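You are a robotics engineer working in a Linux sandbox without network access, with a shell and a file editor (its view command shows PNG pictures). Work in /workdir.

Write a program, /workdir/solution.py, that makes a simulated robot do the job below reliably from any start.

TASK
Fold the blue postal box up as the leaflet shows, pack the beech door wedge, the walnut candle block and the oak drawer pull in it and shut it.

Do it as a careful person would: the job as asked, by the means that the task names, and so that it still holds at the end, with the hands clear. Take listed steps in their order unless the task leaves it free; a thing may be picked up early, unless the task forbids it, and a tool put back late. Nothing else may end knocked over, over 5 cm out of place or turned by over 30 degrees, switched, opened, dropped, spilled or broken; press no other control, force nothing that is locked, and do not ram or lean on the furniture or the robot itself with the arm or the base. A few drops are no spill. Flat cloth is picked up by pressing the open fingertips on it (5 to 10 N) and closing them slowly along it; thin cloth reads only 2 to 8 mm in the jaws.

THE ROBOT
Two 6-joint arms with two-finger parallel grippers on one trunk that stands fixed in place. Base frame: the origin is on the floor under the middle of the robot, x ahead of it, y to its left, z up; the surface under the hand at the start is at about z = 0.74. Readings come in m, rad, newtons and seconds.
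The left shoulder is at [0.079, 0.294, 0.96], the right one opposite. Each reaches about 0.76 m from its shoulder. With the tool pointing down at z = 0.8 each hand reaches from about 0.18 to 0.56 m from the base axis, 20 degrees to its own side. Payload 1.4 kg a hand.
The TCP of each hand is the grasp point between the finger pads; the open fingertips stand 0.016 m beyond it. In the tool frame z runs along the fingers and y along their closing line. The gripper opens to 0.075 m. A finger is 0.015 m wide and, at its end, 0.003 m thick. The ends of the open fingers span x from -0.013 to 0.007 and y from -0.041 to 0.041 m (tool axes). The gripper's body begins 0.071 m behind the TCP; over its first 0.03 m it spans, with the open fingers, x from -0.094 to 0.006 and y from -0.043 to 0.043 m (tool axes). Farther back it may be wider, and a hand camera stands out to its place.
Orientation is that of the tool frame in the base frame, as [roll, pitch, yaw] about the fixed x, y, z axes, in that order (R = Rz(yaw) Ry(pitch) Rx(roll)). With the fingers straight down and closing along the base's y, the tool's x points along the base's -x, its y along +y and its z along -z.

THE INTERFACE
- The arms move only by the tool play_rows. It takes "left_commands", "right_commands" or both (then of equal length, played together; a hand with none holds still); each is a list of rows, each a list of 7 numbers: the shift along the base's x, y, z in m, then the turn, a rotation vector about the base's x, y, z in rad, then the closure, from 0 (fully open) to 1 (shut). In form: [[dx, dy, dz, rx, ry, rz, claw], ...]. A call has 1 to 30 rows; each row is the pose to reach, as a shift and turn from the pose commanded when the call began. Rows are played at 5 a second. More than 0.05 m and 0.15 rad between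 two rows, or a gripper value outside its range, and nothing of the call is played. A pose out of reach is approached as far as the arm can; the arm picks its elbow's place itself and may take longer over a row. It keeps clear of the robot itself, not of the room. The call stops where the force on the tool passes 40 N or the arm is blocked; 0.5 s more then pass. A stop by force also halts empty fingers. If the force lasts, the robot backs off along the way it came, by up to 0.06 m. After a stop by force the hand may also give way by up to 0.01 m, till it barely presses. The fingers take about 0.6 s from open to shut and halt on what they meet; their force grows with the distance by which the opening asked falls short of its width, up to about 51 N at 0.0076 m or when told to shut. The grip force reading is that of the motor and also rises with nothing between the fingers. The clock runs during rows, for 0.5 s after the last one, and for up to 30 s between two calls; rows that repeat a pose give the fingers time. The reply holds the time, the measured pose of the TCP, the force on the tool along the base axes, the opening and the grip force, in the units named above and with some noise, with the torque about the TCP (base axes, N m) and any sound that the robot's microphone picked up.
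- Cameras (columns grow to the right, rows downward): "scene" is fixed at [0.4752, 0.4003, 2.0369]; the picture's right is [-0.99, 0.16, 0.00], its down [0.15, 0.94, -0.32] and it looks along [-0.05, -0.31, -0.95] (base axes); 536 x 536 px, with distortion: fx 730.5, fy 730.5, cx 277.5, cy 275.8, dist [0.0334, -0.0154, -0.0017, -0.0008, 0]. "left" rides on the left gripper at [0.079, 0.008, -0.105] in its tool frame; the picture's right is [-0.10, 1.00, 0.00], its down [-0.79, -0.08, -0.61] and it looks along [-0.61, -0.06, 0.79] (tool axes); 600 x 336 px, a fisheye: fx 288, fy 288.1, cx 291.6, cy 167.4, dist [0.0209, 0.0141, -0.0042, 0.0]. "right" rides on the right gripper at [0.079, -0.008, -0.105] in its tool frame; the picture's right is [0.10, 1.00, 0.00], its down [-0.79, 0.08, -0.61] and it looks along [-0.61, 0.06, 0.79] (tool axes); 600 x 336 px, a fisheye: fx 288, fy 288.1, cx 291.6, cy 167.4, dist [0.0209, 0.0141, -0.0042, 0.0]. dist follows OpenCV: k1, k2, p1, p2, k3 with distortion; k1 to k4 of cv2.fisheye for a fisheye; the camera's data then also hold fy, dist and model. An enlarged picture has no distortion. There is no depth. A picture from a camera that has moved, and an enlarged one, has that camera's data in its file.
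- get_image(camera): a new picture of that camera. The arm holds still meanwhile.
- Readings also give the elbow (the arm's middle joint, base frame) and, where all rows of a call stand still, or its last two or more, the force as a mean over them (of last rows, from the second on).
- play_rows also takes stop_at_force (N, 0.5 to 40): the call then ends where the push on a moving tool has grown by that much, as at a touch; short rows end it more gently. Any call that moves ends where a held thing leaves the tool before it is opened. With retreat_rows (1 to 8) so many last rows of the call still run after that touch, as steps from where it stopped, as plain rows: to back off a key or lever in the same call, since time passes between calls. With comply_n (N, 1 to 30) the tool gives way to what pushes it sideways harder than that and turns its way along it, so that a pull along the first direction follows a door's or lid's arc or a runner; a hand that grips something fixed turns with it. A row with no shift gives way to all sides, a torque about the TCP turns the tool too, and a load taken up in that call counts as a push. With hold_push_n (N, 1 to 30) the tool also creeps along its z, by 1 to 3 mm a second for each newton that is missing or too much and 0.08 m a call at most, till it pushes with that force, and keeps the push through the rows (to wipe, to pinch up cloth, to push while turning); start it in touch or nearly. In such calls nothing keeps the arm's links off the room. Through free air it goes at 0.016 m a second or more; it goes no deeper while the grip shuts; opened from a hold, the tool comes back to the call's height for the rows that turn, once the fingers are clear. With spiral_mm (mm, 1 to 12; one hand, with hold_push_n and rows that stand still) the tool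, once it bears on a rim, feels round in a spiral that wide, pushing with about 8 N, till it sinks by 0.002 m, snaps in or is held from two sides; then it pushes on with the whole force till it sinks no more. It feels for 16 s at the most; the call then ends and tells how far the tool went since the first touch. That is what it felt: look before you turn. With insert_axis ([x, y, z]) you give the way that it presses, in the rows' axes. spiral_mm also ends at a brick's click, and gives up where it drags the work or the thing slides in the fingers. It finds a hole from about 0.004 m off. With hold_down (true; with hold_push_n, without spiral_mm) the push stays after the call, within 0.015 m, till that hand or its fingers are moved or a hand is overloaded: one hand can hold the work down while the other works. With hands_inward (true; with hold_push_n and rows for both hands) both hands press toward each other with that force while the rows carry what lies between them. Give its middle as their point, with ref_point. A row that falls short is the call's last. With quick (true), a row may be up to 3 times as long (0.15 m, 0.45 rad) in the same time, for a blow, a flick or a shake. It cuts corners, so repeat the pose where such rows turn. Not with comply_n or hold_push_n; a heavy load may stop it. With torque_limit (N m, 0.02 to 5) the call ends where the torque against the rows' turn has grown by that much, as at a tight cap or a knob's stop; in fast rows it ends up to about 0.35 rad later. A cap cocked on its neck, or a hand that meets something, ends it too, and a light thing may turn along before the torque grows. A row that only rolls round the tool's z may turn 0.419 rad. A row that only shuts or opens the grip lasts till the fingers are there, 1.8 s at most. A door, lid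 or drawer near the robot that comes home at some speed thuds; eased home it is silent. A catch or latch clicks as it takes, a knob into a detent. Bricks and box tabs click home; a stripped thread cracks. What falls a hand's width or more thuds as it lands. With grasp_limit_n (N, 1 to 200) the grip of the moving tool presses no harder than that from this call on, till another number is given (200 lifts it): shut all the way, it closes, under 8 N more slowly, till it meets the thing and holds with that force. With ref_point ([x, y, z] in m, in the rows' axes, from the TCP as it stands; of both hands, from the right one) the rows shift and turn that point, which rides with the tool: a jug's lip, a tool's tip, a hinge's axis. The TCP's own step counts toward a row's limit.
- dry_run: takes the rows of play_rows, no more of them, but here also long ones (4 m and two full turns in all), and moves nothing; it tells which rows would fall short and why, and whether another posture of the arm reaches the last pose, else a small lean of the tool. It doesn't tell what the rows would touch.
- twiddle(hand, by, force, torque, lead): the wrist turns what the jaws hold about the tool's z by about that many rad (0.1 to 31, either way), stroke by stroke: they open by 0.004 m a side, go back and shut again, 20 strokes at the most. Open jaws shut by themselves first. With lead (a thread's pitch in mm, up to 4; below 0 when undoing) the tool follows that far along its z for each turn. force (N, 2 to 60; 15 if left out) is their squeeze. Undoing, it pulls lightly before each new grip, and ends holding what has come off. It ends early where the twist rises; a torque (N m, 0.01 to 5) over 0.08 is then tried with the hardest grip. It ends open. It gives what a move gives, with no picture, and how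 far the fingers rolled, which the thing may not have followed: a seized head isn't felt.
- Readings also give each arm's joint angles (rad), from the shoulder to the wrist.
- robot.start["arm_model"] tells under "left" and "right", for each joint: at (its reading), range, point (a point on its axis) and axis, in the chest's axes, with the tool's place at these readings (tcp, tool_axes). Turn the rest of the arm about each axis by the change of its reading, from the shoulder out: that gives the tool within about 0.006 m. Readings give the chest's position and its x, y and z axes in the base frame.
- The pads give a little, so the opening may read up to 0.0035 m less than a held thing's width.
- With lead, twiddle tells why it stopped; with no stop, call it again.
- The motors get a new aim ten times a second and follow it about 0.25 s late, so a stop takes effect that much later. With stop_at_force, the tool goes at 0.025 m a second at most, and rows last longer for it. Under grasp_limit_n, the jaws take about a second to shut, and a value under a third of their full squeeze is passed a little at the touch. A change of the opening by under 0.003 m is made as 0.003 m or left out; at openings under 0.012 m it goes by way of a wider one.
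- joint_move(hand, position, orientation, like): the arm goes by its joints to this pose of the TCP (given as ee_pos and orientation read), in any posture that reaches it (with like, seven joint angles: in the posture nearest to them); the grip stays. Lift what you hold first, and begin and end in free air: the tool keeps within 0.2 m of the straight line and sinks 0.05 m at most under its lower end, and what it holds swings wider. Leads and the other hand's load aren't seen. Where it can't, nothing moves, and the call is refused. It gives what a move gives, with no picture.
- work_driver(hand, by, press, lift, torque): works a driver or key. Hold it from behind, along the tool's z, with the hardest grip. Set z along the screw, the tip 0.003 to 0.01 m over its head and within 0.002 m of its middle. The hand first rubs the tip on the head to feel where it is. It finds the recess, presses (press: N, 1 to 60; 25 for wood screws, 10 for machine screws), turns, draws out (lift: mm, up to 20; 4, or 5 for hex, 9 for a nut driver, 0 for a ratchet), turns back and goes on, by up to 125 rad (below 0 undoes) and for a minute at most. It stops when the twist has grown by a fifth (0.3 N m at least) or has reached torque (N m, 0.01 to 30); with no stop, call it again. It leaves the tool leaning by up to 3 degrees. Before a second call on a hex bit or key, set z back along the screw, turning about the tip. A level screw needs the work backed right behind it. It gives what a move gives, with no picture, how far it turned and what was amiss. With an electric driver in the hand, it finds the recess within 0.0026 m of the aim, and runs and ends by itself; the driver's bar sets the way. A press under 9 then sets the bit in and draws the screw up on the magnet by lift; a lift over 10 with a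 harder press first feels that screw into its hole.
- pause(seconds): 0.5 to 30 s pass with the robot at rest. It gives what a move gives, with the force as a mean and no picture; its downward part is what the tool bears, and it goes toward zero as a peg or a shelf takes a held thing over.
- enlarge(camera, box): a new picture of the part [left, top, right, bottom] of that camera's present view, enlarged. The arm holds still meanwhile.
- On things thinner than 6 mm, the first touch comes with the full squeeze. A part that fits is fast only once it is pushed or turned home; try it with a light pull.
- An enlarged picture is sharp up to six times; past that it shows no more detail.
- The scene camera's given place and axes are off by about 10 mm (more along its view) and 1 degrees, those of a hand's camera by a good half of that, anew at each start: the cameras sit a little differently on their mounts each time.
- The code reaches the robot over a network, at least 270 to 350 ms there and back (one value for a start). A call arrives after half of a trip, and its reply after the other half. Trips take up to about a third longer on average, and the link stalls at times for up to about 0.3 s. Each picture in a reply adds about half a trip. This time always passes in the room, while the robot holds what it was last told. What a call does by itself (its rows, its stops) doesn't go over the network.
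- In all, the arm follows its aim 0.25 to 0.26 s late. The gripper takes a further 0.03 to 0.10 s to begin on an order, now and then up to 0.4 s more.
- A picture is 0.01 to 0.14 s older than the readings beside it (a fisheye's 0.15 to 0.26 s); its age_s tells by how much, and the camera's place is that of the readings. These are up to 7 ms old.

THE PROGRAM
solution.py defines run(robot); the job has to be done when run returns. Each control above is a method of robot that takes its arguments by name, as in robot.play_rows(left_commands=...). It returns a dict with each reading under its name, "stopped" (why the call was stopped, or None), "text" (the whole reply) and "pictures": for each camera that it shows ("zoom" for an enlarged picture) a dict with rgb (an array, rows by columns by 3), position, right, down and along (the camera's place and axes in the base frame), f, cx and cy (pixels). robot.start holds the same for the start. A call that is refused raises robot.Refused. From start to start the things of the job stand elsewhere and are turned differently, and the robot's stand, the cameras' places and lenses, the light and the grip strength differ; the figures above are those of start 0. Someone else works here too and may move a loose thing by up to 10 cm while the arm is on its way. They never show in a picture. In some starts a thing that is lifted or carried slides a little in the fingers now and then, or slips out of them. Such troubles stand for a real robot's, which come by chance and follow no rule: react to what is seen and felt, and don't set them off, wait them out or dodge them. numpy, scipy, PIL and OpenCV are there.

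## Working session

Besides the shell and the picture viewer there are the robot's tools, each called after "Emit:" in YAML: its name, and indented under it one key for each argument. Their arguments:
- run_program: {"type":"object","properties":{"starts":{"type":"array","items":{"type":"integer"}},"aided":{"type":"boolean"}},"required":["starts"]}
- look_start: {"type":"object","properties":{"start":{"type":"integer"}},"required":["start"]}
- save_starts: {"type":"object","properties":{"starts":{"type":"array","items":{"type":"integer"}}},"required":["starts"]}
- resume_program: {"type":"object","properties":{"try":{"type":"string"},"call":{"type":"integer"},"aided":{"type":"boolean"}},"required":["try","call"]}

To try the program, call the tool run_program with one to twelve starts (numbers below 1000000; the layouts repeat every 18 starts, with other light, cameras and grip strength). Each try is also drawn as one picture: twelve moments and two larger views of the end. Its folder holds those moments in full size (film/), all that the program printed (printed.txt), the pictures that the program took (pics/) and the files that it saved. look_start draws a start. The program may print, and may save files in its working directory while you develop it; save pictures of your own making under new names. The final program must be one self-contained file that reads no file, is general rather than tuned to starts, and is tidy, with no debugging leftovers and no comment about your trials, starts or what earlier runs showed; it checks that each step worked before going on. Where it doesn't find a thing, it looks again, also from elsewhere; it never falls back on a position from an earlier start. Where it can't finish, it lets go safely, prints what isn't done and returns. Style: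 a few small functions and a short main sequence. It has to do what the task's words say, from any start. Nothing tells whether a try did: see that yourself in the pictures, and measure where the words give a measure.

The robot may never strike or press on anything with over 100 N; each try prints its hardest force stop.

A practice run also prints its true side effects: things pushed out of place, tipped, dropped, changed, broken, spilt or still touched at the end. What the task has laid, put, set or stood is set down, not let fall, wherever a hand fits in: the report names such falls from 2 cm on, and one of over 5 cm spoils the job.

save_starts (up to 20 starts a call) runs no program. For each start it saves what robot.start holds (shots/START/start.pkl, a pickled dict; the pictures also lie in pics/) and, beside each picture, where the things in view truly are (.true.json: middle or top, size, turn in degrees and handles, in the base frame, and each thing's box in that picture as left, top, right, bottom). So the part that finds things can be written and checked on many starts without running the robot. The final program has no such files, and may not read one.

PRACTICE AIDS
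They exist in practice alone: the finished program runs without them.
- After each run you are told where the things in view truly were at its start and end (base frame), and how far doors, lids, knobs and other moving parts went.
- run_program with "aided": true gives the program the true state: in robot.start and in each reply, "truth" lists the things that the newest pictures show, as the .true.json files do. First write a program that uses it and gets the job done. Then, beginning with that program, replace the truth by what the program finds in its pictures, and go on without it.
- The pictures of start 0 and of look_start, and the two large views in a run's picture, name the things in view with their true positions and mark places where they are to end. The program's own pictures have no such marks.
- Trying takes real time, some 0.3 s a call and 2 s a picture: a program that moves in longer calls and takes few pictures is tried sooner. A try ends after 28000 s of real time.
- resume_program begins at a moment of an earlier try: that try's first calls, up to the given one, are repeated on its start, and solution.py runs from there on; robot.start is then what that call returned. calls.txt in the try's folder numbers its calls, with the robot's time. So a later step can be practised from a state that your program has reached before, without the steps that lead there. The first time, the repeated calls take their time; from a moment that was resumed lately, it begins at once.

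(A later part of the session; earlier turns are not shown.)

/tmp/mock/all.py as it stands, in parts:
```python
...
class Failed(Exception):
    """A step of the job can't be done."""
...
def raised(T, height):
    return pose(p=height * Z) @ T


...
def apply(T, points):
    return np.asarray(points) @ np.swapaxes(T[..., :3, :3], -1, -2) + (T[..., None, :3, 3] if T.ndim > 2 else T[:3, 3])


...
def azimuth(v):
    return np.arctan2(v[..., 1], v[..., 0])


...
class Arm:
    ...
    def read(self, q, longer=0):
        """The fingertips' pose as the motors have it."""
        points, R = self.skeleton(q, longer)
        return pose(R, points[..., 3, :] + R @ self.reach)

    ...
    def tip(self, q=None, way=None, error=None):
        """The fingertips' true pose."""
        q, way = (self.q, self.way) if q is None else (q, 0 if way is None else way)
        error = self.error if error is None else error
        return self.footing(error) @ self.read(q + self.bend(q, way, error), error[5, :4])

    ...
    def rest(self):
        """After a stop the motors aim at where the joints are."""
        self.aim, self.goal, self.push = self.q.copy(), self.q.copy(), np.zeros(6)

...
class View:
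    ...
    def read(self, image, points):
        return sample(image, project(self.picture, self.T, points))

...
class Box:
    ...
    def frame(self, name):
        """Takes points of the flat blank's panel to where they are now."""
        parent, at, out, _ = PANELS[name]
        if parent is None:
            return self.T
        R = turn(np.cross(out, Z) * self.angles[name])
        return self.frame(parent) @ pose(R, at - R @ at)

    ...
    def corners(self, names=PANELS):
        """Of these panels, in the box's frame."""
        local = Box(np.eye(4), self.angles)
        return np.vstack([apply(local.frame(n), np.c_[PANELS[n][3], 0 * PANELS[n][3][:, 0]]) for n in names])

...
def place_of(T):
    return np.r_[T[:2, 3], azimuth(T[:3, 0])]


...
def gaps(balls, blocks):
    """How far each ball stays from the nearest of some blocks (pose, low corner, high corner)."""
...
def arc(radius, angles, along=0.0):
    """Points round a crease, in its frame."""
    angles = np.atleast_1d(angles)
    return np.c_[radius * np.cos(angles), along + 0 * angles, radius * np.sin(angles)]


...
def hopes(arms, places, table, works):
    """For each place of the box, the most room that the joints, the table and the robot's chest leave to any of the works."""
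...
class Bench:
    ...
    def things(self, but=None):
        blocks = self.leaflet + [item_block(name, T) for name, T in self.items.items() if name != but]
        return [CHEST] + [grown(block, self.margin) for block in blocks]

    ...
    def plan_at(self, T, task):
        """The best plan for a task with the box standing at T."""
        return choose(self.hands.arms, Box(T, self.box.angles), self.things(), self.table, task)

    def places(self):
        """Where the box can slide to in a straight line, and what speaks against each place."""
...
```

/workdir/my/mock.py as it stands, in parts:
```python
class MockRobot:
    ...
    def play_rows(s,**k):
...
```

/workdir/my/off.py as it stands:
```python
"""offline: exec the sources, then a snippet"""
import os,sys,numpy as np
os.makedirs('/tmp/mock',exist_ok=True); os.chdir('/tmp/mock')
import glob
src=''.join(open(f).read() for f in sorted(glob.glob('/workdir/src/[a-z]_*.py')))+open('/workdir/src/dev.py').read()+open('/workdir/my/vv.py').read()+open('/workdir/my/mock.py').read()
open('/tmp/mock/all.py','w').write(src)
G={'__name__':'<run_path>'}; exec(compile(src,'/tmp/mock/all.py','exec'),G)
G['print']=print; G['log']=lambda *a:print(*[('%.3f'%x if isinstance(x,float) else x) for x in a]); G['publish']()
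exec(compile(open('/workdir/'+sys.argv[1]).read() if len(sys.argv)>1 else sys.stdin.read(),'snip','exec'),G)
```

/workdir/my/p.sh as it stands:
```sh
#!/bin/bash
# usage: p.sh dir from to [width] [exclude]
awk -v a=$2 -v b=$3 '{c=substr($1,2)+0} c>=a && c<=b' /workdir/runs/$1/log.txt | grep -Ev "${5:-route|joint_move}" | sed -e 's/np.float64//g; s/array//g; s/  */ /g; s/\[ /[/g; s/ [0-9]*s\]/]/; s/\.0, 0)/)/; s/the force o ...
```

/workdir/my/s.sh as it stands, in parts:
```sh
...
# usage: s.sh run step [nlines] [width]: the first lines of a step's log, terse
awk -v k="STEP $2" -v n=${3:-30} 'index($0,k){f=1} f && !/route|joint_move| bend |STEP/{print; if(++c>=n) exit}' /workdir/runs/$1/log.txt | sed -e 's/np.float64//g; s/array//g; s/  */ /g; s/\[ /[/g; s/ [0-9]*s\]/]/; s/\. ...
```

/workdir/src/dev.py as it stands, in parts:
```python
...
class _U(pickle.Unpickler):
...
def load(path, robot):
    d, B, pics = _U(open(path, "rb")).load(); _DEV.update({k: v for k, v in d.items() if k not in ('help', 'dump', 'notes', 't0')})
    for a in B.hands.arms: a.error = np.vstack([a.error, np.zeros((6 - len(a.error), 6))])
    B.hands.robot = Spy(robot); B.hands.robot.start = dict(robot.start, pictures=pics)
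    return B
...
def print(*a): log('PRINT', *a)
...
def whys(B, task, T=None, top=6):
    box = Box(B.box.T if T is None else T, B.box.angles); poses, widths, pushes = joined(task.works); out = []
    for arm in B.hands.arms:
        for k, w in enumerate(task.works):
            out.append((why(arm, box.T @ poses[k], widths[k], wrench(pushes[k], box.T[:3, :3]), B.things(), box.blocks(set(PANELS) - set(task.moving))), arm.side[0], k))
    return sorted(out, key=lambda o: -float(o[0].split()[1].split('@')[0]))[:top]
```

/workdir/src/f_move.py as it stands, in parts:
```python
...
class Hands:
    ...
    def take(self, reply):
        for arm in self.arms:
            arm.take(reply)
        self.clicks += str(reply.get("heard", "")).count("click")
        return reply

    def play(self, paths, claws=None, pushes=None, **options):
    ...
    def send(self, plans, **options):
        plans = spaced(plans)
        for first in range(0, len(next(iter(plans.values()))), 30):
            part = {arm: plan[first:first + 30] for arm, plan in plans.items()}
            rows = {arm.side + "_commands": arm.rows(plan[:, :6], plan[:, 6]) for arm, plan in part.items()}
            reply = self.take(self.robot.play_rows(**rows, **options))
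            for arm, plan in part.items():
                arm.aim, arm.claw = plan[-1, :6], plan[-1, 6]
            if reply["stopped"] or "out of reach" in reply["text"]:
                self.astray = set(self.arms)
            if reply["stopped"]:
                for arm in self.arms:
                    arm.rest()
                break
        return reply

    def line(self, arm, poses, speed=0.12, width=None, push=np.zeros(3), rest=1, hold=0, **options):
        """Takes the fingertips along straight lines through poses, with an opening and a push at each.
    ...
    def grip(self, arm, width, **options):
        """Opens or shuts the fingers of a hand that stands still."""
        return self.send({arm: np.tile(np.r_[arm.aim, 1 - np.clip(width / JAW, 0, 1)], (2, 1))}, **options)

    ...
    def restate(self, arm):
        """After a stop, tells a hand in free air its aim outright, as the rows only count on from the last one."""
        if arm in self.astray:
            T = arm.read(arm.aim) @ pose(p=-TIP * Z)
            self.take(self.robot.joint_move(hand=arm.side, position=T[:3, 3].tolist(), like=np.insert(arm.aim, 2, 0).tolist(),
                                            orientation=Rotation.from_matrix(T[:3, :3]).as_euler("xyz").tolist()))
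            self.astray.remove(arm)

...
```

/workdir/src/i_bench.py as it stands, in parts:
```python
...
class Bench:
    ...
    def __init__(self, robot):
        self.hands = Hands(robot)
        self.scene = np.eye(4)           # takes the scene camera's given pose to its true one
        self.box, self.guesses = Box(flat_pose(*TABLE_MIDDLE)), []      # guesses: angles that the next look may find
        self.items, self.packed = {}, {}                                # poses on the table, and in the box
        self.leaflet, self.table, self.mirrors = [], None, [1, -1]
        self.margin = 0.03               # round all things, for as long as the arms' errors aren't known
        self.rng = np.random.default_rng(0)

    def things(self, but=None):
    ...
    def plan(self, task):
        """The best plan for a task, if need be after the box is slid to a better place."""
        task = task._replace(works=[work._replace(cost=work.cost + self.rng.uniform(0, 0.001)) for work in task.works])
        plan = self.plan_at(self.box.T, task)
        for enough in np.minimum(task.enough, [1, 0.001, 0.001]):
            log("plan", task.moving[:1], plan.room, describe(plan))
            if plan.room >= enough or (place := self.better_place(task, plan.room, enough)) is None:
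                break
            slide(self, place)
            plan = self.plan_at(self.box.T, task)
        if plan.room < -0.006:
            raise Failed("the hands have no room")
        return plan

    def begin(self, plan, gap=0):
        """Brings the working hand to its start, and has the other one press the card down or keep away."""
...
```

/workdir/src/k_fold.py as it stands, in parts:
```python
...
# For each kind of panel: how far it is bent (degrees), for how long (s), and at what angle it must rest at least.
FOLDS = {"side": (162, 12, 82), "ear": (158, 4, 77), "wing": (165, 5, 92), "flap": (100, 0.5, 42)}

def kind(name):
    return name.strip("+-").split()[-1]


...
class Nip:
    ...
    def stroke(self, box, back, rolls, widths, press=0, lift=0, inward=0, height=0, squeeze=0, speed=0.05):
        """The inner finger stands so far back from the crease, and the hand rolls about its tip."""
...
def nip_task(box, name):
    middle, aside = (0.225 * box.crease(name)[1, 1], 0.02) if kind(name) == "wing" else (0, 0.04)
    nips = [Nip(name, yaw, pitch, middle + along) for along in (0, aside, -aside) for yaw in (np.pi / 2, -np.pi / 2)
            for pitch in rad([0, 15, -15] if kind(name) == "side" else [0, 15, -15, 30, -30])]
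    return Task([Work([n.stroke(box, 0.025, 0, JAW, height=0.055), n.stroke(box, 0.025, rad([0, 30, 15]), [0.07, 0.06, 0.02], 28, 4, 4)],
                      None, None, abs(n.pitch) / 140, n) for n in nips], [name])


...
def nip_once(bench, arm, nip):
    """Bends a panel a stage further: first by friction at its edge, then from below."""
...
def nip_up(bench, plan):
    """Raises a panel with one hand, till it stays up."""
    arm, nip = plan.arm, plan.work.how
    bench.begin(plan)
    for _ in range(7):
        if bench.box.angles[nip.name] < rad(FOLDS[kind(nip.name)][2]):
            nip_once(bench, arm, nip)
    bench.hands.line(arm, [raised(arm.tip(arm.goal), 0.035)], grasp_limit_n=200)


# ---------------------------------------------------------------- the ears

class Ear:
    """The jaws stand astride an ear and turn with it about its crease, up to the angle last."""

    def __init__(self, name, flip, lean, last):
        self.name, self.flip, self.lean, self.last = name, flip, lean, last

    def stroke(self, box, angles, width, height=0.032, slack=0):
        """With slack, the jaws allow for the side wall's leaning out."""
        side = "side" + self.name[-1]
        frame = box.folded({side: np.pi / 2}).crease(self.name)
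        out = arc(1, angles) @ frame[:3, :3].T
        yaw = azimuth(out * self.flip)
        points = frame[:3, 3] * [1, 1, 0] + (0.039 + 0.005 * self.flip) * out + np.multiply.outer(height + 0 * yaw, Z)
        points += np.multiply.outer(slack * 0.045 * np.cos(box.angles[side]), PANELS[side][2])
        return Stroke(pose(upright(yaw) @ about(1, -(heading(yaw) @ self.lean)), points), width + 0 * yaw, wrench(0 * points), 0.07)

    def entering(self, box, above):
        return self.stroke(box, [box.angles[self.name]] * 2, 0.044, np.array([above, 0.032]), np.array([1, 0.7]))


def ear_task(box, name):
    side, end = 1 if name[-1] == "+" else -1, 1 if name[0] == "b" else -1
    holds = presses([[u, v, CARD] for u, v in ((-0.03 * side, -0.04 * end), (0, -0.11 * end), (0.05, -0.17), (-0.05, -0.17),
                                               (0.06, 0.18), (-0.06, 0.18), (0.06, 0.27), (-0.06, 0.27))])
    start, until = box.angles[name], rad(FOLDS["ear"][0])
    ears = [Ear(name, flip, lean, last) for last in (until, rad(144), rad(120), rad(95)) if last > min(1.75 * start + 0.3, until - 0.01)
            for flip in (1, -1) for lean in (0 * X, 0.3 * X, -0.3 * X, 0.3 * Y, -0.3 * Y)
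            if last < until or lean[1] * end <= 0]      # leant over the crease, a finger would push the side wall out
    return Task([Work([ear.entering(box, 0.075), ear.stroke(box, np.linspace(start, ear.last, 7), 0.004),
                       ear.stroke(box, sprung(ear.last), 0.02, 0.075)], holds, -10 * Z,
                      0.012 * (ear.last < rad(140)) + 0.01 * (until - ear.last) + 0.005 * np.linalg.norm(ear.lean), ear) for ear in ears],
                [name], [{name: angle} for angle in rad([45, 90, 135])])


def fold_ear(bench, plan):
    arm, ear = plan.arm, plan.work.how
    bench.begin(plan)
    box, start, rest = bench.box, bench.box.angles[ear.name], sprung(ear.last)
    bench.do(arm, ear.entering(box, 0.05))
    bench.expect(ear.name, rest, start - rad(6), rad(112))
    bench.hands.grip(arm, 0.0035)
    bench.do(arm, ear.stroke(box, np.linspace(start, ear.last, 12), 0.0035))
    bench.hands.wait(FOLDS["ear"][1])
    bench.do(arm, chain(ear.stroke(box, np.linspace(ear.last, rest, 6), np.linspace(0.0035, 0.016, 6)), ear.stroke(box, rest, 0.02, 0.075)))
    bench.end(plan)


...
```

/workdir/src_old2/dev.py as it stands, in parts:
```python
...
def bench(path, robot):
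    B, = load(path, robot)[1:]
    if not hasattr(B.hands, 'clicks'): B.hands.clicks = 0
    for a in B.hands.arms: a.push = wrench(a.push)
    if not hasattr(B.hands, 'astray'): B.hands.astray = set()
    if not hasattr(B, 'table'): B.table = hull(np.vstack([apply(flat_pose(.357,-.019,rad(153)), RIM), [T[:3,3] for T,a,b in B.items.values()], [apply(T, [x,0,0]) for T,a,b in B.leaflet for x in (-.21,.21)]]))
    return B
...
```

```bash
cd /workdir; cat my/nipstat.py; for d in 056_start0 056_start1; do echo == $d; awk '/STEP 5/{f=1} f && !/route|joint_move|STEP| bend /{print; if(/PRINT|CHECKPOINT/) exit}' runs/$d/log.txt | sed -e 's/np.float64//g; s/array//g; s/  */ /g; s/\[ /[/g; s/ [0-9]*s\]/]/; s/\.0, 0)/)/; s/flex \[[^]]*\] \[[^]]*\] //; s/the force on the tool passed its limit at/force/; s/(the readings.*//; s/share //; s/frontE/fE/g; s/backE/bE/g; s/ [fb]E[+-]=[0-9?]*//g; s/ side[+-]=[0-9?]*//g' | grep -E "plan|wing|flap" | cut -c1-100 | head -34; done
```

```text
import re,sys,glob,numpy as np
rows=[]
for d in sorted(glob.glob('/workdir/runs/%s_*'%sys.argv[1])):
    L=open(d+'/log.txt').read().split('\n'); st={}; cur=None
    for l in L:
        for k,v in re.findall(r'([a-zA-Z+\-]+)=(-?\d+)\b',l): st[k]=int(v)
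        m=re.search(r'box=\((-?\d+), (-?\d+), (-?[\d.]+)',l)
        if m: st['box']=np.array([float(x) for x in m.groups()])
        m=re.search(r'NIP (\S+) (-?\d+) (\d+) (\d+) toward (\S+) far (\S+) pitch (\S+)',l)
        if m: cur=dict(s=d.split('start')[1],name=m[1],rest=int(m[2]),G=int(m[3]),inw=int(m[4]),tow=float(m[5]),far=float(m[6]),pitch=m[7],b0=st['box'].copy(),ang=[],w=[],drag=[],stop=0); continue
        if cur and 'TEXT' in l and 'stopped' in l: cur['stop']=1
        if cur and '  at ' in l:
            cur['ang'].append(st.get(cur['name'],0)); cur['w'].append(int(re.search(r' w(\d+)',l)[1]))
            v=0 if cur['name'][:4]=='side' else 225 if cur['name'][:4]=='wing' else 300
            P=lambda b:b[:2]+v*np.array([-np.sin(np.radians(b[2])),np.cos(np.radians(b[2]))])
            y=np.radians(cur['b0'][2]); u=np.array([np.cos(y),np.sin(y)]); inw={'+':-u,'-':u,'p':np.array([u[1],-u[0]])}[cur['name'][-1]]
            cur['drag'].append(int(round((P(st['box'])-P(cur['b0']))@inw)))
        if cur and re.search('look share|LOOK',l): rows.append(cur); cur=None
sel=eval('lambda r:'+(sys.argv[2] if len(sys.argv)>2 else 'True'))
for r in sorted(filter(sel,rows),key=lambda r:(r['name'][:4],r['G'],r['inw'])):
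    print(r['s'],r['name'],r['rest'],'G%d i%d t%+.1f f%.2f p%s'%(r['G'],r['inw'],r['tow'],r['far'],r['pitch']),'a',*r['ang'],'w',*r['w'][:-1],'d',*r['drag'],'STOP'*r['stop'])
== 056_start0
[352] plan ['wing-'] 0.018 right p[-94. 205. 59.] cam 90 lean 15 to -90
[356] NIP wing- -1 12 6 toward 0.75 far 0.34 pitch 15
[357] at [-89 205 -4] off [1 0 -7] F [-9 -1 21] w70 wing-=1 box=(388, 35, 158)
[358] at [-85 204 7] off [3 -1 -6] F [-9 -2 17] w68 wing-=27
[359] at [-93 204 29] off [-1 -1 0] F [1 -1 -3] w74 wing-=8 box=(388, 36, 158)
[361] NIP wing- 6 15 5 toward 0.75 far 0.34 pitch 15
[362] at [-91 203 -3] off [-2 -2 -6] F [-7 -2 19] w68 wing-=9 box=(389, 35, 158)
[363] at [-81 202 12] off [2 -3 -9] F [-8 -1 14] w51 wing-=55 box=(388, 38, 157)
[364] at [-95 204 30] off [-2 -1 0] F [1 -1 -3] w75 wing+=1 wing-=26 box=(386, 39, 157)
[366] NIP wing- 27 15 1 toward 0.75 far 0.34 pitch 15
[368] at [-80 203 11] off [-7 -2 -9] F [-6 -3 16] w43 wing-=76 box=(386, 40, 156)
[369] at [-66 199 1] off [-11 -6 -8] F [-8 2 26] w10 wing-=115 box=(384, 44, 155)
[371] at [-89 202 25] off [-1 -2 -5] F [1 -1 -3] w74 wing-=66 box=(381, 47, 155)
[374] NIP wing- 67 15 5 toward 0.71 far 0.33 pitch 15
[375] at [-65 202 -3] off [2 -3 -6] F [-6 -3 16] w55 wing-=75 box=(383, 46, 155)
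[376] at [-48 201 3] off [-1 -4 -6] F [-7 -1 19] w26 wing-=161
[378] at [-75 204 30] off [-2 -1 -1] F [0 -1 -4] w75 flap=1 wing-=94 box=(380, 48, 155)
[381] plan ['flap'] -0.003 right p[-0. 297. 62.] cam -0 lean 30 to -179
[381] plan ['floor'] 0.020 right p[87. 40. 84.] cam 90 lean 0 to -180
[392] plan ['flap'] 0.017 right p[-0. 297. 59.] cam 0 lean 0 to -90
[395] NIP flap -1 18 2 toward -0.13 far 0.33 pitch 0
[397] at [6 294 7] off [6 2 -5] F [3 2 23] w64 flap=29
[398] at [1 297 27] off [1 1 -1] F [0 0 -4] w75 flap=9
[400] NIP flap 8 10 5 toward -0.13 far 0.33 pitch 0
[402] at [5 284 12] off [5 -1 -7] F [4 6 23] w56 flap=62
[403] at [0 298 29] off [0 1 1] F [0 0 -4] w75 flap=28
[405] NIP flap 29 12 5 toward -0.12 far 0.33 pitch 0
[407] at [5 271 8] off [5 -6 -9] F [3 6 23] w40 flap=100
[410] at [0 292 27] off [0 1 -1] F [0 0 -4] w73 flap=56
[413] plan ['wing+'] 0.011 right p[94. 205. 59.] cam 90 lean 15 to -90
[416] NIP wing+ 1 12 4 toward -0.88 far 0.26 pitch 15
[418] at [90 206 7] off [-1 1 -6] F [7 2 22] w62 wing+=26
[419] at [97 203 29] off [0 -2 -1] F [0 1 -4] w75 wing+=7 box=(408, 27, 178)
[421] NIP wing+ 8 15 1 toward -0.87 far 0.26 pitch 15
== 056_start1
[282] plan ['flap'] 0.020 right p[-0. 298. 58.] cam 0 lean 0 to 90
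[285] NIP flap 1 15 6 toward -0.02 far 0.36 pitch 0
[287] at [3 291 9] off [3 0 -3] F [3 5 25] w66 flap=29
[288] at [0 298 27] off [0 2 -1] F [-1 -1 -4] w74 flap=9
[290] NIP flap 9 15 3 toward -0.01 far 0.36 pitch 0
[292] at [5 287 14] off [5 3 -5] F [2 4 23] w51 flap=61 box=(388, 37, -175)
[293] at [-2 296 28] off [-2 2 0] F [-1 0 -4] w75 flap=30
[295] NIP flap 30 10 1 toward -0.01 far 0.36 pitch 0
[297] at [4 274 10] off [4 -2 -7] F [5 3 25] w41 flap=100
[298] at [4 272 10] off [4 1 -4] F [4 6 28] w41 flap=101
[300] at [0 292 28] off [0 1 0] F [0 0 -3] w74 flap=57
[303] plan ['wing+'] 0.013 right p[94. 205. 59.] cam 90 lean 15 to -90
[306] NIP wing+ 1 12 6 toward -0.94 far 0.28 pitch 15
[307] at [91 203 -1] off [1 -2 -4] F [10 -1 28] w64 flap=56
[308] at [88 202 7] off [-3 -3 -5] F [10 1 26] w62 wing+=25
[309] at [98 205 27] off [1 0 -2] F [-1 1 -4] w75 wing+=7 box=(387, 35, -175)
[311] NIP wing+ 7 10 1 toward -0.94 far 0.28 pitch 15
[312] at [93 204 -2] off [4 -1 -4] F [4 -1 25] w64 wing+=8 box=(386, 35, -175)
[313] at [82 202 13] off [-2 -3 -7] F [5 1 24] w56 wing+=57
[314] at [95 203 28] off [-1 -2 -1] F [-1 0 -3] w75 wing+=26 box=(385, 35, -175)
[316] NIP wing+ 24 10 1 toward -0.94 far 0.28 pitch 15
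[318] at [72 203 10] off [-5 -2 -9] F [6 2 24] w41 wing+=94
[319] at [93 204 28] off [1 -1 -2] F [0 1 -4] w73 wing+=46 box=(383, 35, -176)
[321] look 0.77 0.1s moved 4 err 2.0 1.1 0.2 flap:+3 | 
[321] NIP wing+ 45 15 3 toward -0.93 far 0.28 pitch 15
[322] at [79 203 -1] off [2 -2 -4] F [6 1 26] w62 wing+=48 box=(382, 35, -176)
[323] at [54 203 3] off [3 -2 -5] F [8 0 25] w20 wing+=155
[325] at [82 204 28] off [2 -1 -2] F [-1 2 -5] w75 wing+=90 box=(382, 34, -176)
[327] look 0.77 0.1s moved 2 err 2.5 1.2 0.1 flap:+3 | 
[327] NIP wing+ 90 15 1 toward -0.94 far 0.29 pitch 15
[328] at [63 204 -1] off [5 -1 -4] F [2 -3 26] w42 wing+=93 box=(380, 34, -176)
[329] at [50 203 3] off [3 -2 -6] F [8 0 26] w22 wing+=160
[331] at [71 202 30] off [-2 -2 0] F [0 0 -3] w75 wing+=95 box=(381, 34, -176)
[333] look 0.66 0.1s moved 2 err 2.6 1.3 0.2 flap:+3 | 
```

```bash
cd /workdir; my/p.sh 061_start8 150 182 150; echo; grep -n "stopped" runs/061_start4/log.txt | head -3 | cut -c1-200
```

```text
[150] look 0.65 0.1s moved 2 err -0.8 -1.9 0.1 | 
[152] at [-88 -122 32] off [1 1 0] flex [1 1 2] [0 0 0] F [-1 -1 3] w44 
[154] at [-70 -33 30] off [0 5 -2] flex [1 4 -4] [1 0 -1] F [-5 4 -3] w4 back=-1 lid=1 side-=88 frontE-=157 box=(324, -120, 169)
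[156] at [-41 -80 77] off [1 3 2] flex [2 3 0] [0 0 0] F [2 -1 -4] w20 side-=80 frontE-=91
[159] look 0.65 0.2s moved 2 err -0.2 -1.0 0.0 | 
[159] plan ['back ear-'] 0.020 right p[-94. 122. 75.] cam 90 lean 0 to -180 HOLD p[0. -110. 4.] cam 24 lean 12 to -90
[162] look 0.61 0.1s moved 1 err -0.8 -0.5 -0.0 | 
[164] at [-91 122 31] off [1 0 -1] flex [0 0 0] [0 0 0] F [-2 1 2] w44 
[165] TEXT ['stopped in row 2 (right hand): the held thing left the tool; the commanded pose is now the measured one']
[166] at [-70 38 32] off [0 0 0] flex [0 1 -1] [0 0 1] F [-3 0 -2] w3 back=0 lid=0? side-=89 backE-=157
[168] at [-44 82 75] off [-1 -1 0] flex [0 -1 -2] [0 0 0] F [0 1 -4] w19 frontE+=80 side-=83 backE-=92
[172] look 0.63 0.2s moved 2 err 0.7 0.4 -0.0 | 
[172] plan ['back ear+'] -1 
[172] PRINT the hands have no room
[179] look 0.80 0.0s moved 1 err -0.2 -0.6 -0.1 | 
[179] plan ['back ear+'] -1 
[179] PRINT the hands have no room
[181] look 0.79 0.0s moved 0 err -0.2 -0.7 -0.1 | 
[181] plan ['back ear+'] -1 
[181] PRINT the hands have no room

196:[154 367s] TEXT ['stopped (left hand): the force on the tool passed its limit at 40 N (the readings are from after the stop); the commanded pose is now the measured one']
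```

```bash
cd /workdir; cat my/mock.py | head -60; python3 my/off.py <<'E'
d,B,pics=_U(open('/workdir/runs/061_start8/ck_1.pkl','rb')).load()
v=_U(open('/workdir/runs/061_start8/look_0179.pkl','rb')).load()
B.box=v[5]
print(place_of(B.box.T), {k:round(np.degrees(a)) for k,a in B.box.angles.items()})
t=ear_task(B.box,'back ear+'); print(len(t.works))
print(whys(B,t))
E
```

```text
class MockRobot:
    Refused=KeyError
    def __init__(s,start={}): s.start=start; s.t=0; s.n=0; s.H=None
    def rep(s): s.n+=1; return dict(stopped=None,text='',pictures={'zoom':None,'left':None,'right':None,'scene':None},t=s.t)
    def play_rows(s,**k):
        r=s.rep()
        for a in s.H.arms:
            rows=k.get(a.side+'_commands')
            if rows is None: continue
            rows=np.array(rows); assert len(rows)<=30 and np.isfinite(rows).all()
            d=np.diff(np.vstack([np.zeros(7),rows]),axis=0); assert np.linalg.norm(d[:,:3],axis=1).max()<.05
            T=a.read(a.aim)@pose(p=[0,0,-.018]); T=pose(turn(rows[-1,3:6])@T[:3,:3],T[:3,3]+rows[-1,:3])@pose(p=[0,0,.018])
            r.update({a.side+'_joint angles':np.insert(a.goal+(a.error[3]+PLAY)*-a.way,2,0),a.side+'_grip_width':max(.075*(1-rows[-1,6]),.025*s.__dict__.get('holding',0)),a.side+'_force':[0,0,0]}); n=len(rows)
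        s.t+=n*.2+.85; r['t']=s.t
        return r
    def pause(s,seconds): s.t+=seconds; return s.rep()
    def __getattr__(s,n): return lambda **k:s.rep()
def mock_mode():
    def look(B,arm=None):
        a=B.box.angles; B.guesses=[]
        for n in a:
            if n[:4]=='wing' and a[n]>rad(80): a[n]=rad(98)
        if a['inner']>1: B.hands.clicks=2; a.update(ROLLED)
        if a['lid']>1: a.update(SHUT)
        return 0
    Bench.look=look; Bench.hand_view=lambda *a:None; Bench.scene_view=lambda *a:None; _DEV['notes']=False
    globals().update(refit=lambda B,name,*a:True, holds_item=lambda arm:True, keep=lambda *a:None)
def ck(run,name):
    R=MockRobot(); B=load(glob.glob('/workdir/runs/%03d_*'%run)[0]+'/ck_%s.pkl'%name,R); R.H=B.hands; return B
def mock_bench(i,park=True):
    s=start(i); R=MockRobot(s); B=Bench(R); R.H=B.hands; b,it=truth(i); B.margin=0
    v=scene_view(i) or View(s['pictures']['scene'],camera_pose(s['pictures']['scene']))
    B.box=Box(flat_pose(*b)); B.leaflet=find_leaflet(v); B.items={n:flat_pose(*p) for n,p in it.items()}
    feet = apply(B.leaflet[0][0] @ inv(LEAFLET_FACE), [[x, y, 0] for x in (-0.21, 0.21) for y in (0, 0.15)])
    known = np.vstack([apply(B.box.T, 0.8 * B.box.corners()), feet, *(apply(T, item_corners(name)) for name, T in B.items.items())])
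    B.table = find_table(v, known); B.v=v; B.known=hull(known)
    if park: B.stand_by()
    return B
def rehearse(B,first=1,last=10,verbose=False):
    out=[]; t0=time.time(); old=log
    def lg(*a):
        if verbose: old(*a)
        if a[0]=='STEP': out.append('|')
        if a[0]=='plan' and a[1]!=['floor']: out.append('%.0f'%(a[2]*1e3))
        if a[0]=='SLIDE from': out.append('S(%.0f,%.0f,%.0f)'%tuple(a[3]*[100,100,1]))
        if a[0]=='carry': out.append('%s%.0f'%(a[1][0],a[2]*1e3))
        if a[0]=='draw': out.append('D%.0f'%(a[3]*1e3))
        if a[0]=='route' and a[3]>.003: out.append('r%.0f'%(a[3]*1e3))
        if a[0]=='FAILED': out.append('FAILED')
    globals().update(log=lg, print=lambda *a: out.append('!'+str(a[0])[:20]))
    try: steps(B,first,last)
    finally: globals().update(log=old, print=_print)
    R=getattr(B.hands.robot,'r',B.hands.robot) if isinstance(B.hands.robot,Spy) else B.hands.robot
    return ' '.join(out)+' t=%.0f calls=%d cpu=%.0f'%(R.t,R.n,time.time()-t0)
[ 0.323 -0.118  2.962] {'floor': 0, 'front': 0, 'rim': 1, 'inner': 1, 'back': 0, 'lid': 0, 'flap': 0, 'side+': 82, 'wing+': 0, 'back ear+': 0, 'front ear+': 81, 'side-': 84, 'wing-': 0, 'back ear-': 93, 'front ear-': 93}
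38
[('joint -39@1 j6', 'r', 7), ('joint -39@1 j6', 'r', 17), ('joint -39@1 j6', 'r', 27), ('joint -39@1 j0', 'r', 28), ('joint -39@1 j6', 'r', 37), ('joint -42@6 j0', 'r', 32)]
```

```bash
cd /workdir; grep -E "SLIDE|plan |slid " runs/061_start8/log.txt | cut -c1-150 | head -14; python3 my/off.py <<'E'
d,B,pics=_U(open('/workdir/runs/061_start8/ck_1.pkl','rb')).load()
v=_U(open('/workdir/runs/061_start8/look_0179.pkl','rb')).load()
B.box=v[5]
t=ear_task(B.box,'back ear+')
P,c=B.places(); print(len(P)); h=hopes(B.hands.arms,P,B.table,t.works)
for k in np.argsort(-h+c)[:8]: print(place_of(P[k])*[1,1,57.3], h[k].round(4), c[k].round(4), B.plan_at(P[k],t).room)
print({n:place_of(T) for n,T in B.items.items()})
print([place_of(b[0]) for b in B.leaflet])
print(gaps((apply(B.box.T,B.box.corners()),0),B.things()).min(), [gaps((apply(B.box.T,B.box.corners()),0),[b]).min() for b in B.things()])
E
```

```text
[55 96s] plan ['side+'] 0.020 right p[99. -0. 58.] cam 90 lean 0 to -180
[86 191s] plan ['side-'] 0.020 right p[-99. -40.  58.] cam 90 lean 0 to -180
[122 289s] plan ['front ear+'] 0.009 left p[  93. -112.   75.] cam 90 lean 0 to -90 HOLD p[ -50. -170.    5.] cam 92 lean 30 to 150
[135 323s] plan ['front ear-'] -0.005 right p[ -93. -112.   75.] cam 90 lean 0 to -180 HOLD p[  50. -170.    4.] cam 70 lean 30 to -30
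[135 323s] SLIDE from [  0.362  -0.179 122.609] to [  0.32   -0.12  170.612]
[135 323s] plan ['floor'] 0.020 right p[-91.  40.  84.] cam 90 lean 0 to -180
[147 348s] slid [-0.712 -1.586 -0.637]
[147 348s] plan ['front ear-'] 0.014 left p[ -93. -122.   75.] cam -90 lean 0 to -180 HOLD p[-60. 180.   4.] cam -0 lean 12 to 180
[159 383s] plan ['back ear-'] 0.020 right p[-94. 122.  75.] cam 90 lean 0 to -180 HOLD p[   0. -110.    4.] cam 24 lean 12 to -90
[172 415s] plan ['back ear+'] -1 
[179 432s] plan ['back ear+'] -1 
[181 436s] plan ['back ear+'] -1 
[183 440s] plan ['back ear+'] -1 
50
[  0.36   -0.18  121.722] -0.0074 0.0091 -1
[  0.36   -0.18  109.721] -0.0074 0.0104 -1
[  0.36   -0.21  109.721] -0.0074 0.0114 -1
[  0.36   -0.12  169.726] -0.0281 0.0009 -1
[  0.34   -0.12  169.726] -0.0349 0.0006 -1
[  0.38   -0.18  157.725] -0.0312 0.0047 -1
[  0.38   -0.21  157.725] -0.0348 0.006 -1
[  0.4    -0.27  145.724] -0.0312 0.0101 -1
{'beech': array([ 0.62 , -0.088, -2.775]), 'walnut': array([ 0.379,  0.107, -0.209]), 'oak': array([ 0.481,  0.169, -0.759])}
[array([ 0.579, -0.253, -2.217])]
0.038959377354237414 [np.float64(0.038959377354237414), np.float64(0.05812919101495957), np.float64(0.14480302657127328), np.float64(0.042427240164090475), np.float64(0.10470566796594459)]
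```

```bash
cd /workdir; cp -r src /tmp/src_ctx7_start; python3 - <<'E'
import re
def sub(f,a,b,n=1):
    s=open(f).read(); assert s.count(a)>=1,(f,a); assert n==0 or s.count(a)==n,(f,a,s.count(a)); open(f,'w').write(s.replace(a,b))
f='src/f_move.py'
sub(f,'''        self.clicks += str(reply.get("heard", "")).count("click")
        return reply
''','''            if reply.get("stopped"):
                arm.rest()
        if reply.get("stopped") or "out of reach" in reply["text"]:
            self.astray = set(self.arms)
        self.clicks += str(reply.get("heard", "")).count("click")
        return reply
''')
sub(f,'''            reply = self.take(self.robot.play_rows(**rows, **options))
            for arm, plan in part.items():
                arm.aim, arm.claw = plan[-1, :6], plan[-1, 6]
            if reply["stopped"] or "out of reach" in reply["text"]:
                self.astray = set(self.arms)
            if reply["stopped"]:
                for arm in self.arms:
                    arm.rest()
                break
''','''            reply = self.robot.play_rows(**rows, **options)
            for arm, plan in part.items():
                arm.aim, arm.claw = plan[-1, :6], plan[-1, 6]
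            if self.take(reply)["stopped"]:
                break
''')
sub(f,'''            self.astray.remove(arm)''','''            self.astray.discard(arm)''')
f='src/k_fold.py'
sub(f,'"side": (162, 12, 82)','"side": (150, 12, 77)')
sub(f,'''None, None, abs(n.pitch) / 140, n) for n in nips], [name])''','''None, None, n.pitch ** 2 / 25, n) for n in nips], [name])''')
sub(f,'''    bench.begin(plan)
    for _ in range(7):
        if bench.box.angles[nip.name] < rad(FOLDS[kind(nip.name)][2]):
            nip_once(bench, arm, nip)
    bench.hands.line(arm, [raised(arm.tip(arm.goal), 0.035)], grasp_limit_n=200)
''','''    bench.begin(plan)
    rests = [-1, -1, bench.box.angles[nip.name]]
    while rests[-3] + rad(3) < rests[-1] < rad(FOLDS[kind(nip.name)][2]):
        nip_once(bench, arm, nip)
        rests.append(bench.box.angles[nip.name])
    bench.hands.line(arm, [raised(arm.tip(arm.goal), 0.035)], grasp_limit_n=200)
    if rests[-1] < rad(FOLDS[kind(nip.name)][2]):
        raise Failed("a panel doesn't come up")
''')
sub(f,'''    """The jaws stand astride an ear and turn with it about its crease, up to the angle last."""

    def __init__(self, name, flip, lean, last):
        self.name, self.flip, self.lean, self.last = name, flip, lean, last
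''','''    """The jaws stand astride an ear and turn with it about its crease, from the angle first to the angle last."""

    def __init__(self, name, flip, lean, first, last):
        self.name, self.flip, self.lean, self.first, self.last = name, flip, lean, first, last
        self.cost = 0.012 * (last < rad(140)) + 0.01 * (rad(FOLDS["ear"][0]) - last) + 0.005 * np.linalg.norm(lean) + 0.008 * first
''')
sub(f,'''        yaw = azimuth(out * self.flip)
''','''        yaw = azimuth(arc(self.flip, np.maximum(angles, self.first)) @ frame[:3, :3].T)
        width = width + 0.03 * np.sin(self.first - np.array(angles)).clip(0)
''')
sub(f,'''    ears = [Ear(name, flip, lean, last) for last in (until, rad(144), rad(120), rad(95)) if last > min(1.75 * start + 0.3, until - 0.01)
            for flip in (1, -1) for lean in (0 * X, 0.3 * X, -0.3 * X, 0.3 * Y, -0.3 * Y)
''','''    ears = [Ear(name, flip, lean, first, last) for last in (until, rad(144), rad(110)) if last > min(1.75 * start + 0.3, until - 0.01)
            for first in (0, rad(45)) for flip in (1, -1) for lean in (0 * X, 0.3 * X, -0.3 * X, 0.3 * Y, -0.3 * Y)
''')
sub(f,'''holds, -10 * Z,
                      0.012 * (ear.last < rad(140)) + 0.01 * (until - ear.last) + 0.005 * np.linalg.norm(ear.lean), ear) for ear in ears],''','''holds, -10 * Z, ear.cost, ear) for ear in ears],''')
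sub(f,'''    bench.hands.grip(arm, 0.0035)
''','''    bench.hands.grip(arm, ear.stroke(box, start, 0.0035).widths[0])
''')
f='src/i_bench.py'
sub(f,'''        self.rng = np.random.default_rng(0)
''','''        self.rng, self.whim = np.random.default_rng(0), 0.001           # whim: how much chance has to say in a plan
''')
sub(f,'self.rng.uniform(0, 0.001)','self.rng.uniform(0, self.whim)')
f='src/n_main.py'
sub(f,'''        try:
            if k:
''','''        bench.whim = 0.012 if k else 0.001
        try:
            if k:
''')
E
python3 my/off.py <<'E'
d,B,pics=_U(open('/workdir/runs/061_start8/ck_1.pkl','rb')).load()
v=_U(open('/workdir/runs/061_start8/look_0179.pkl','rb')).load()
B.box=v[5]
t=ear_task(B.box,'back ear+'); print(whys(B,t))
P,c=B.places(); print(len(P)); h=hopes(B.hands.arms,P,B.table,t.works)
for k in np.argsort(-h+c)[:8]: print(place_of(P[k])*[1,1,57.3], h[k].round(4), c[k].round(4), B.plan_at(P[k],t).room, whys(B,t,P[k],2))
print(B.hands.right.range)
E
```

```text
[('joint -19@0 j0', 'l', 13), ('joint -19@0 j0', 'l', 32), ('joint -19@0 j0', 'l', 52), ('joint -37@1 j0', 'r', 14), ('joint -37@1 j0', 'r', 33), ('joint -37@1 j0', 'r', 34)]
50
[  0.36   -0.18  109.721] 0.0007 0.0104 -1 [('joint -11@8 j0', 'r', 47), ('joint -13@2 j0', 'r', 16)]
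[  0.36   -0.21  109.721] 0.0007 0.0114 -1 [('things -16@1', 'l', 13), ('things -16@1', 'l', 32)]
[  0.38   -0.15  145.724] -0.01 0.0051 -0.009960053287881125 [('joint -2@3 j0', 'l', 13), ('joint -5@4 j0', 'l', 32)]
[  0.36   -0.18  121.722] -0.0072 0.0091 -1 [('things -18@1', 'l', 5), ('things -18@1', 'l', 13)]
[  0.36   -0.15  145.724] -0.0124 0.005 -1 [('things -12@1', 'l', 13), ('things -12@1', 'l', 32)]
[  0.36   -0.21  121.722] -0.0097 0.0101 -1 [('things -18@1', 'l', 13), ('things -18@1', 'l', 32)]
[  0.36   -0.12  169.726] -0.0281 0.0009 -1 [('joint -22@1 j0', 'r', 14), ('joint -22@1 j0', 'r', 33)]
[  0.34   -0.27  169.726] -0.0223 0.0076 -1 [('joint -12@1 j0', 'r', 33), ('joint -12@1 j0', 'r', 53)]
[[-2.583  3.019]
 [-1.536  2.059]
 [ 0.035  3.054]
 [-1.536  1.536]
 [ 0.035  3.107]
 [-2.059  2.059]]
```

```bash
cd /workdir; cat my/mock_all.sh; cat my/m2.py; python3 -c "
from PIL import Image
for f in ('my/top0.png','my/top1.png'): print(Image.open(f).size)"
```

```text
#!/bin/bash
cd /workdir; python3 my/off.py my/m2.py 0 1 2 3 4 5 6 7 8 > /tmp/m_a.txt 2>&1 &
python3 my/off.py my/m2.py 9 10 11 12 13 14 15 16 17 > /tmp/m_b.txt 2>&1; wait; cat /tmp/m_a.txt /tmp/m_b.txt | sed -E "${1:-s/x/x/}" | cut -c1-330
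import sys
mock_mode(); lg=log
for i in map(int,sys.argv[2:]):
    log=lambda *a:None
    B=mock_bench(i); p=place_of(B.box.T)*[100,100,57.3]
    print(i,'(%.0f,%.0f,%.0f)'%tuple(p),rehearse(B),flush=True)
(1551, 1101)
(1551, 1101)
```

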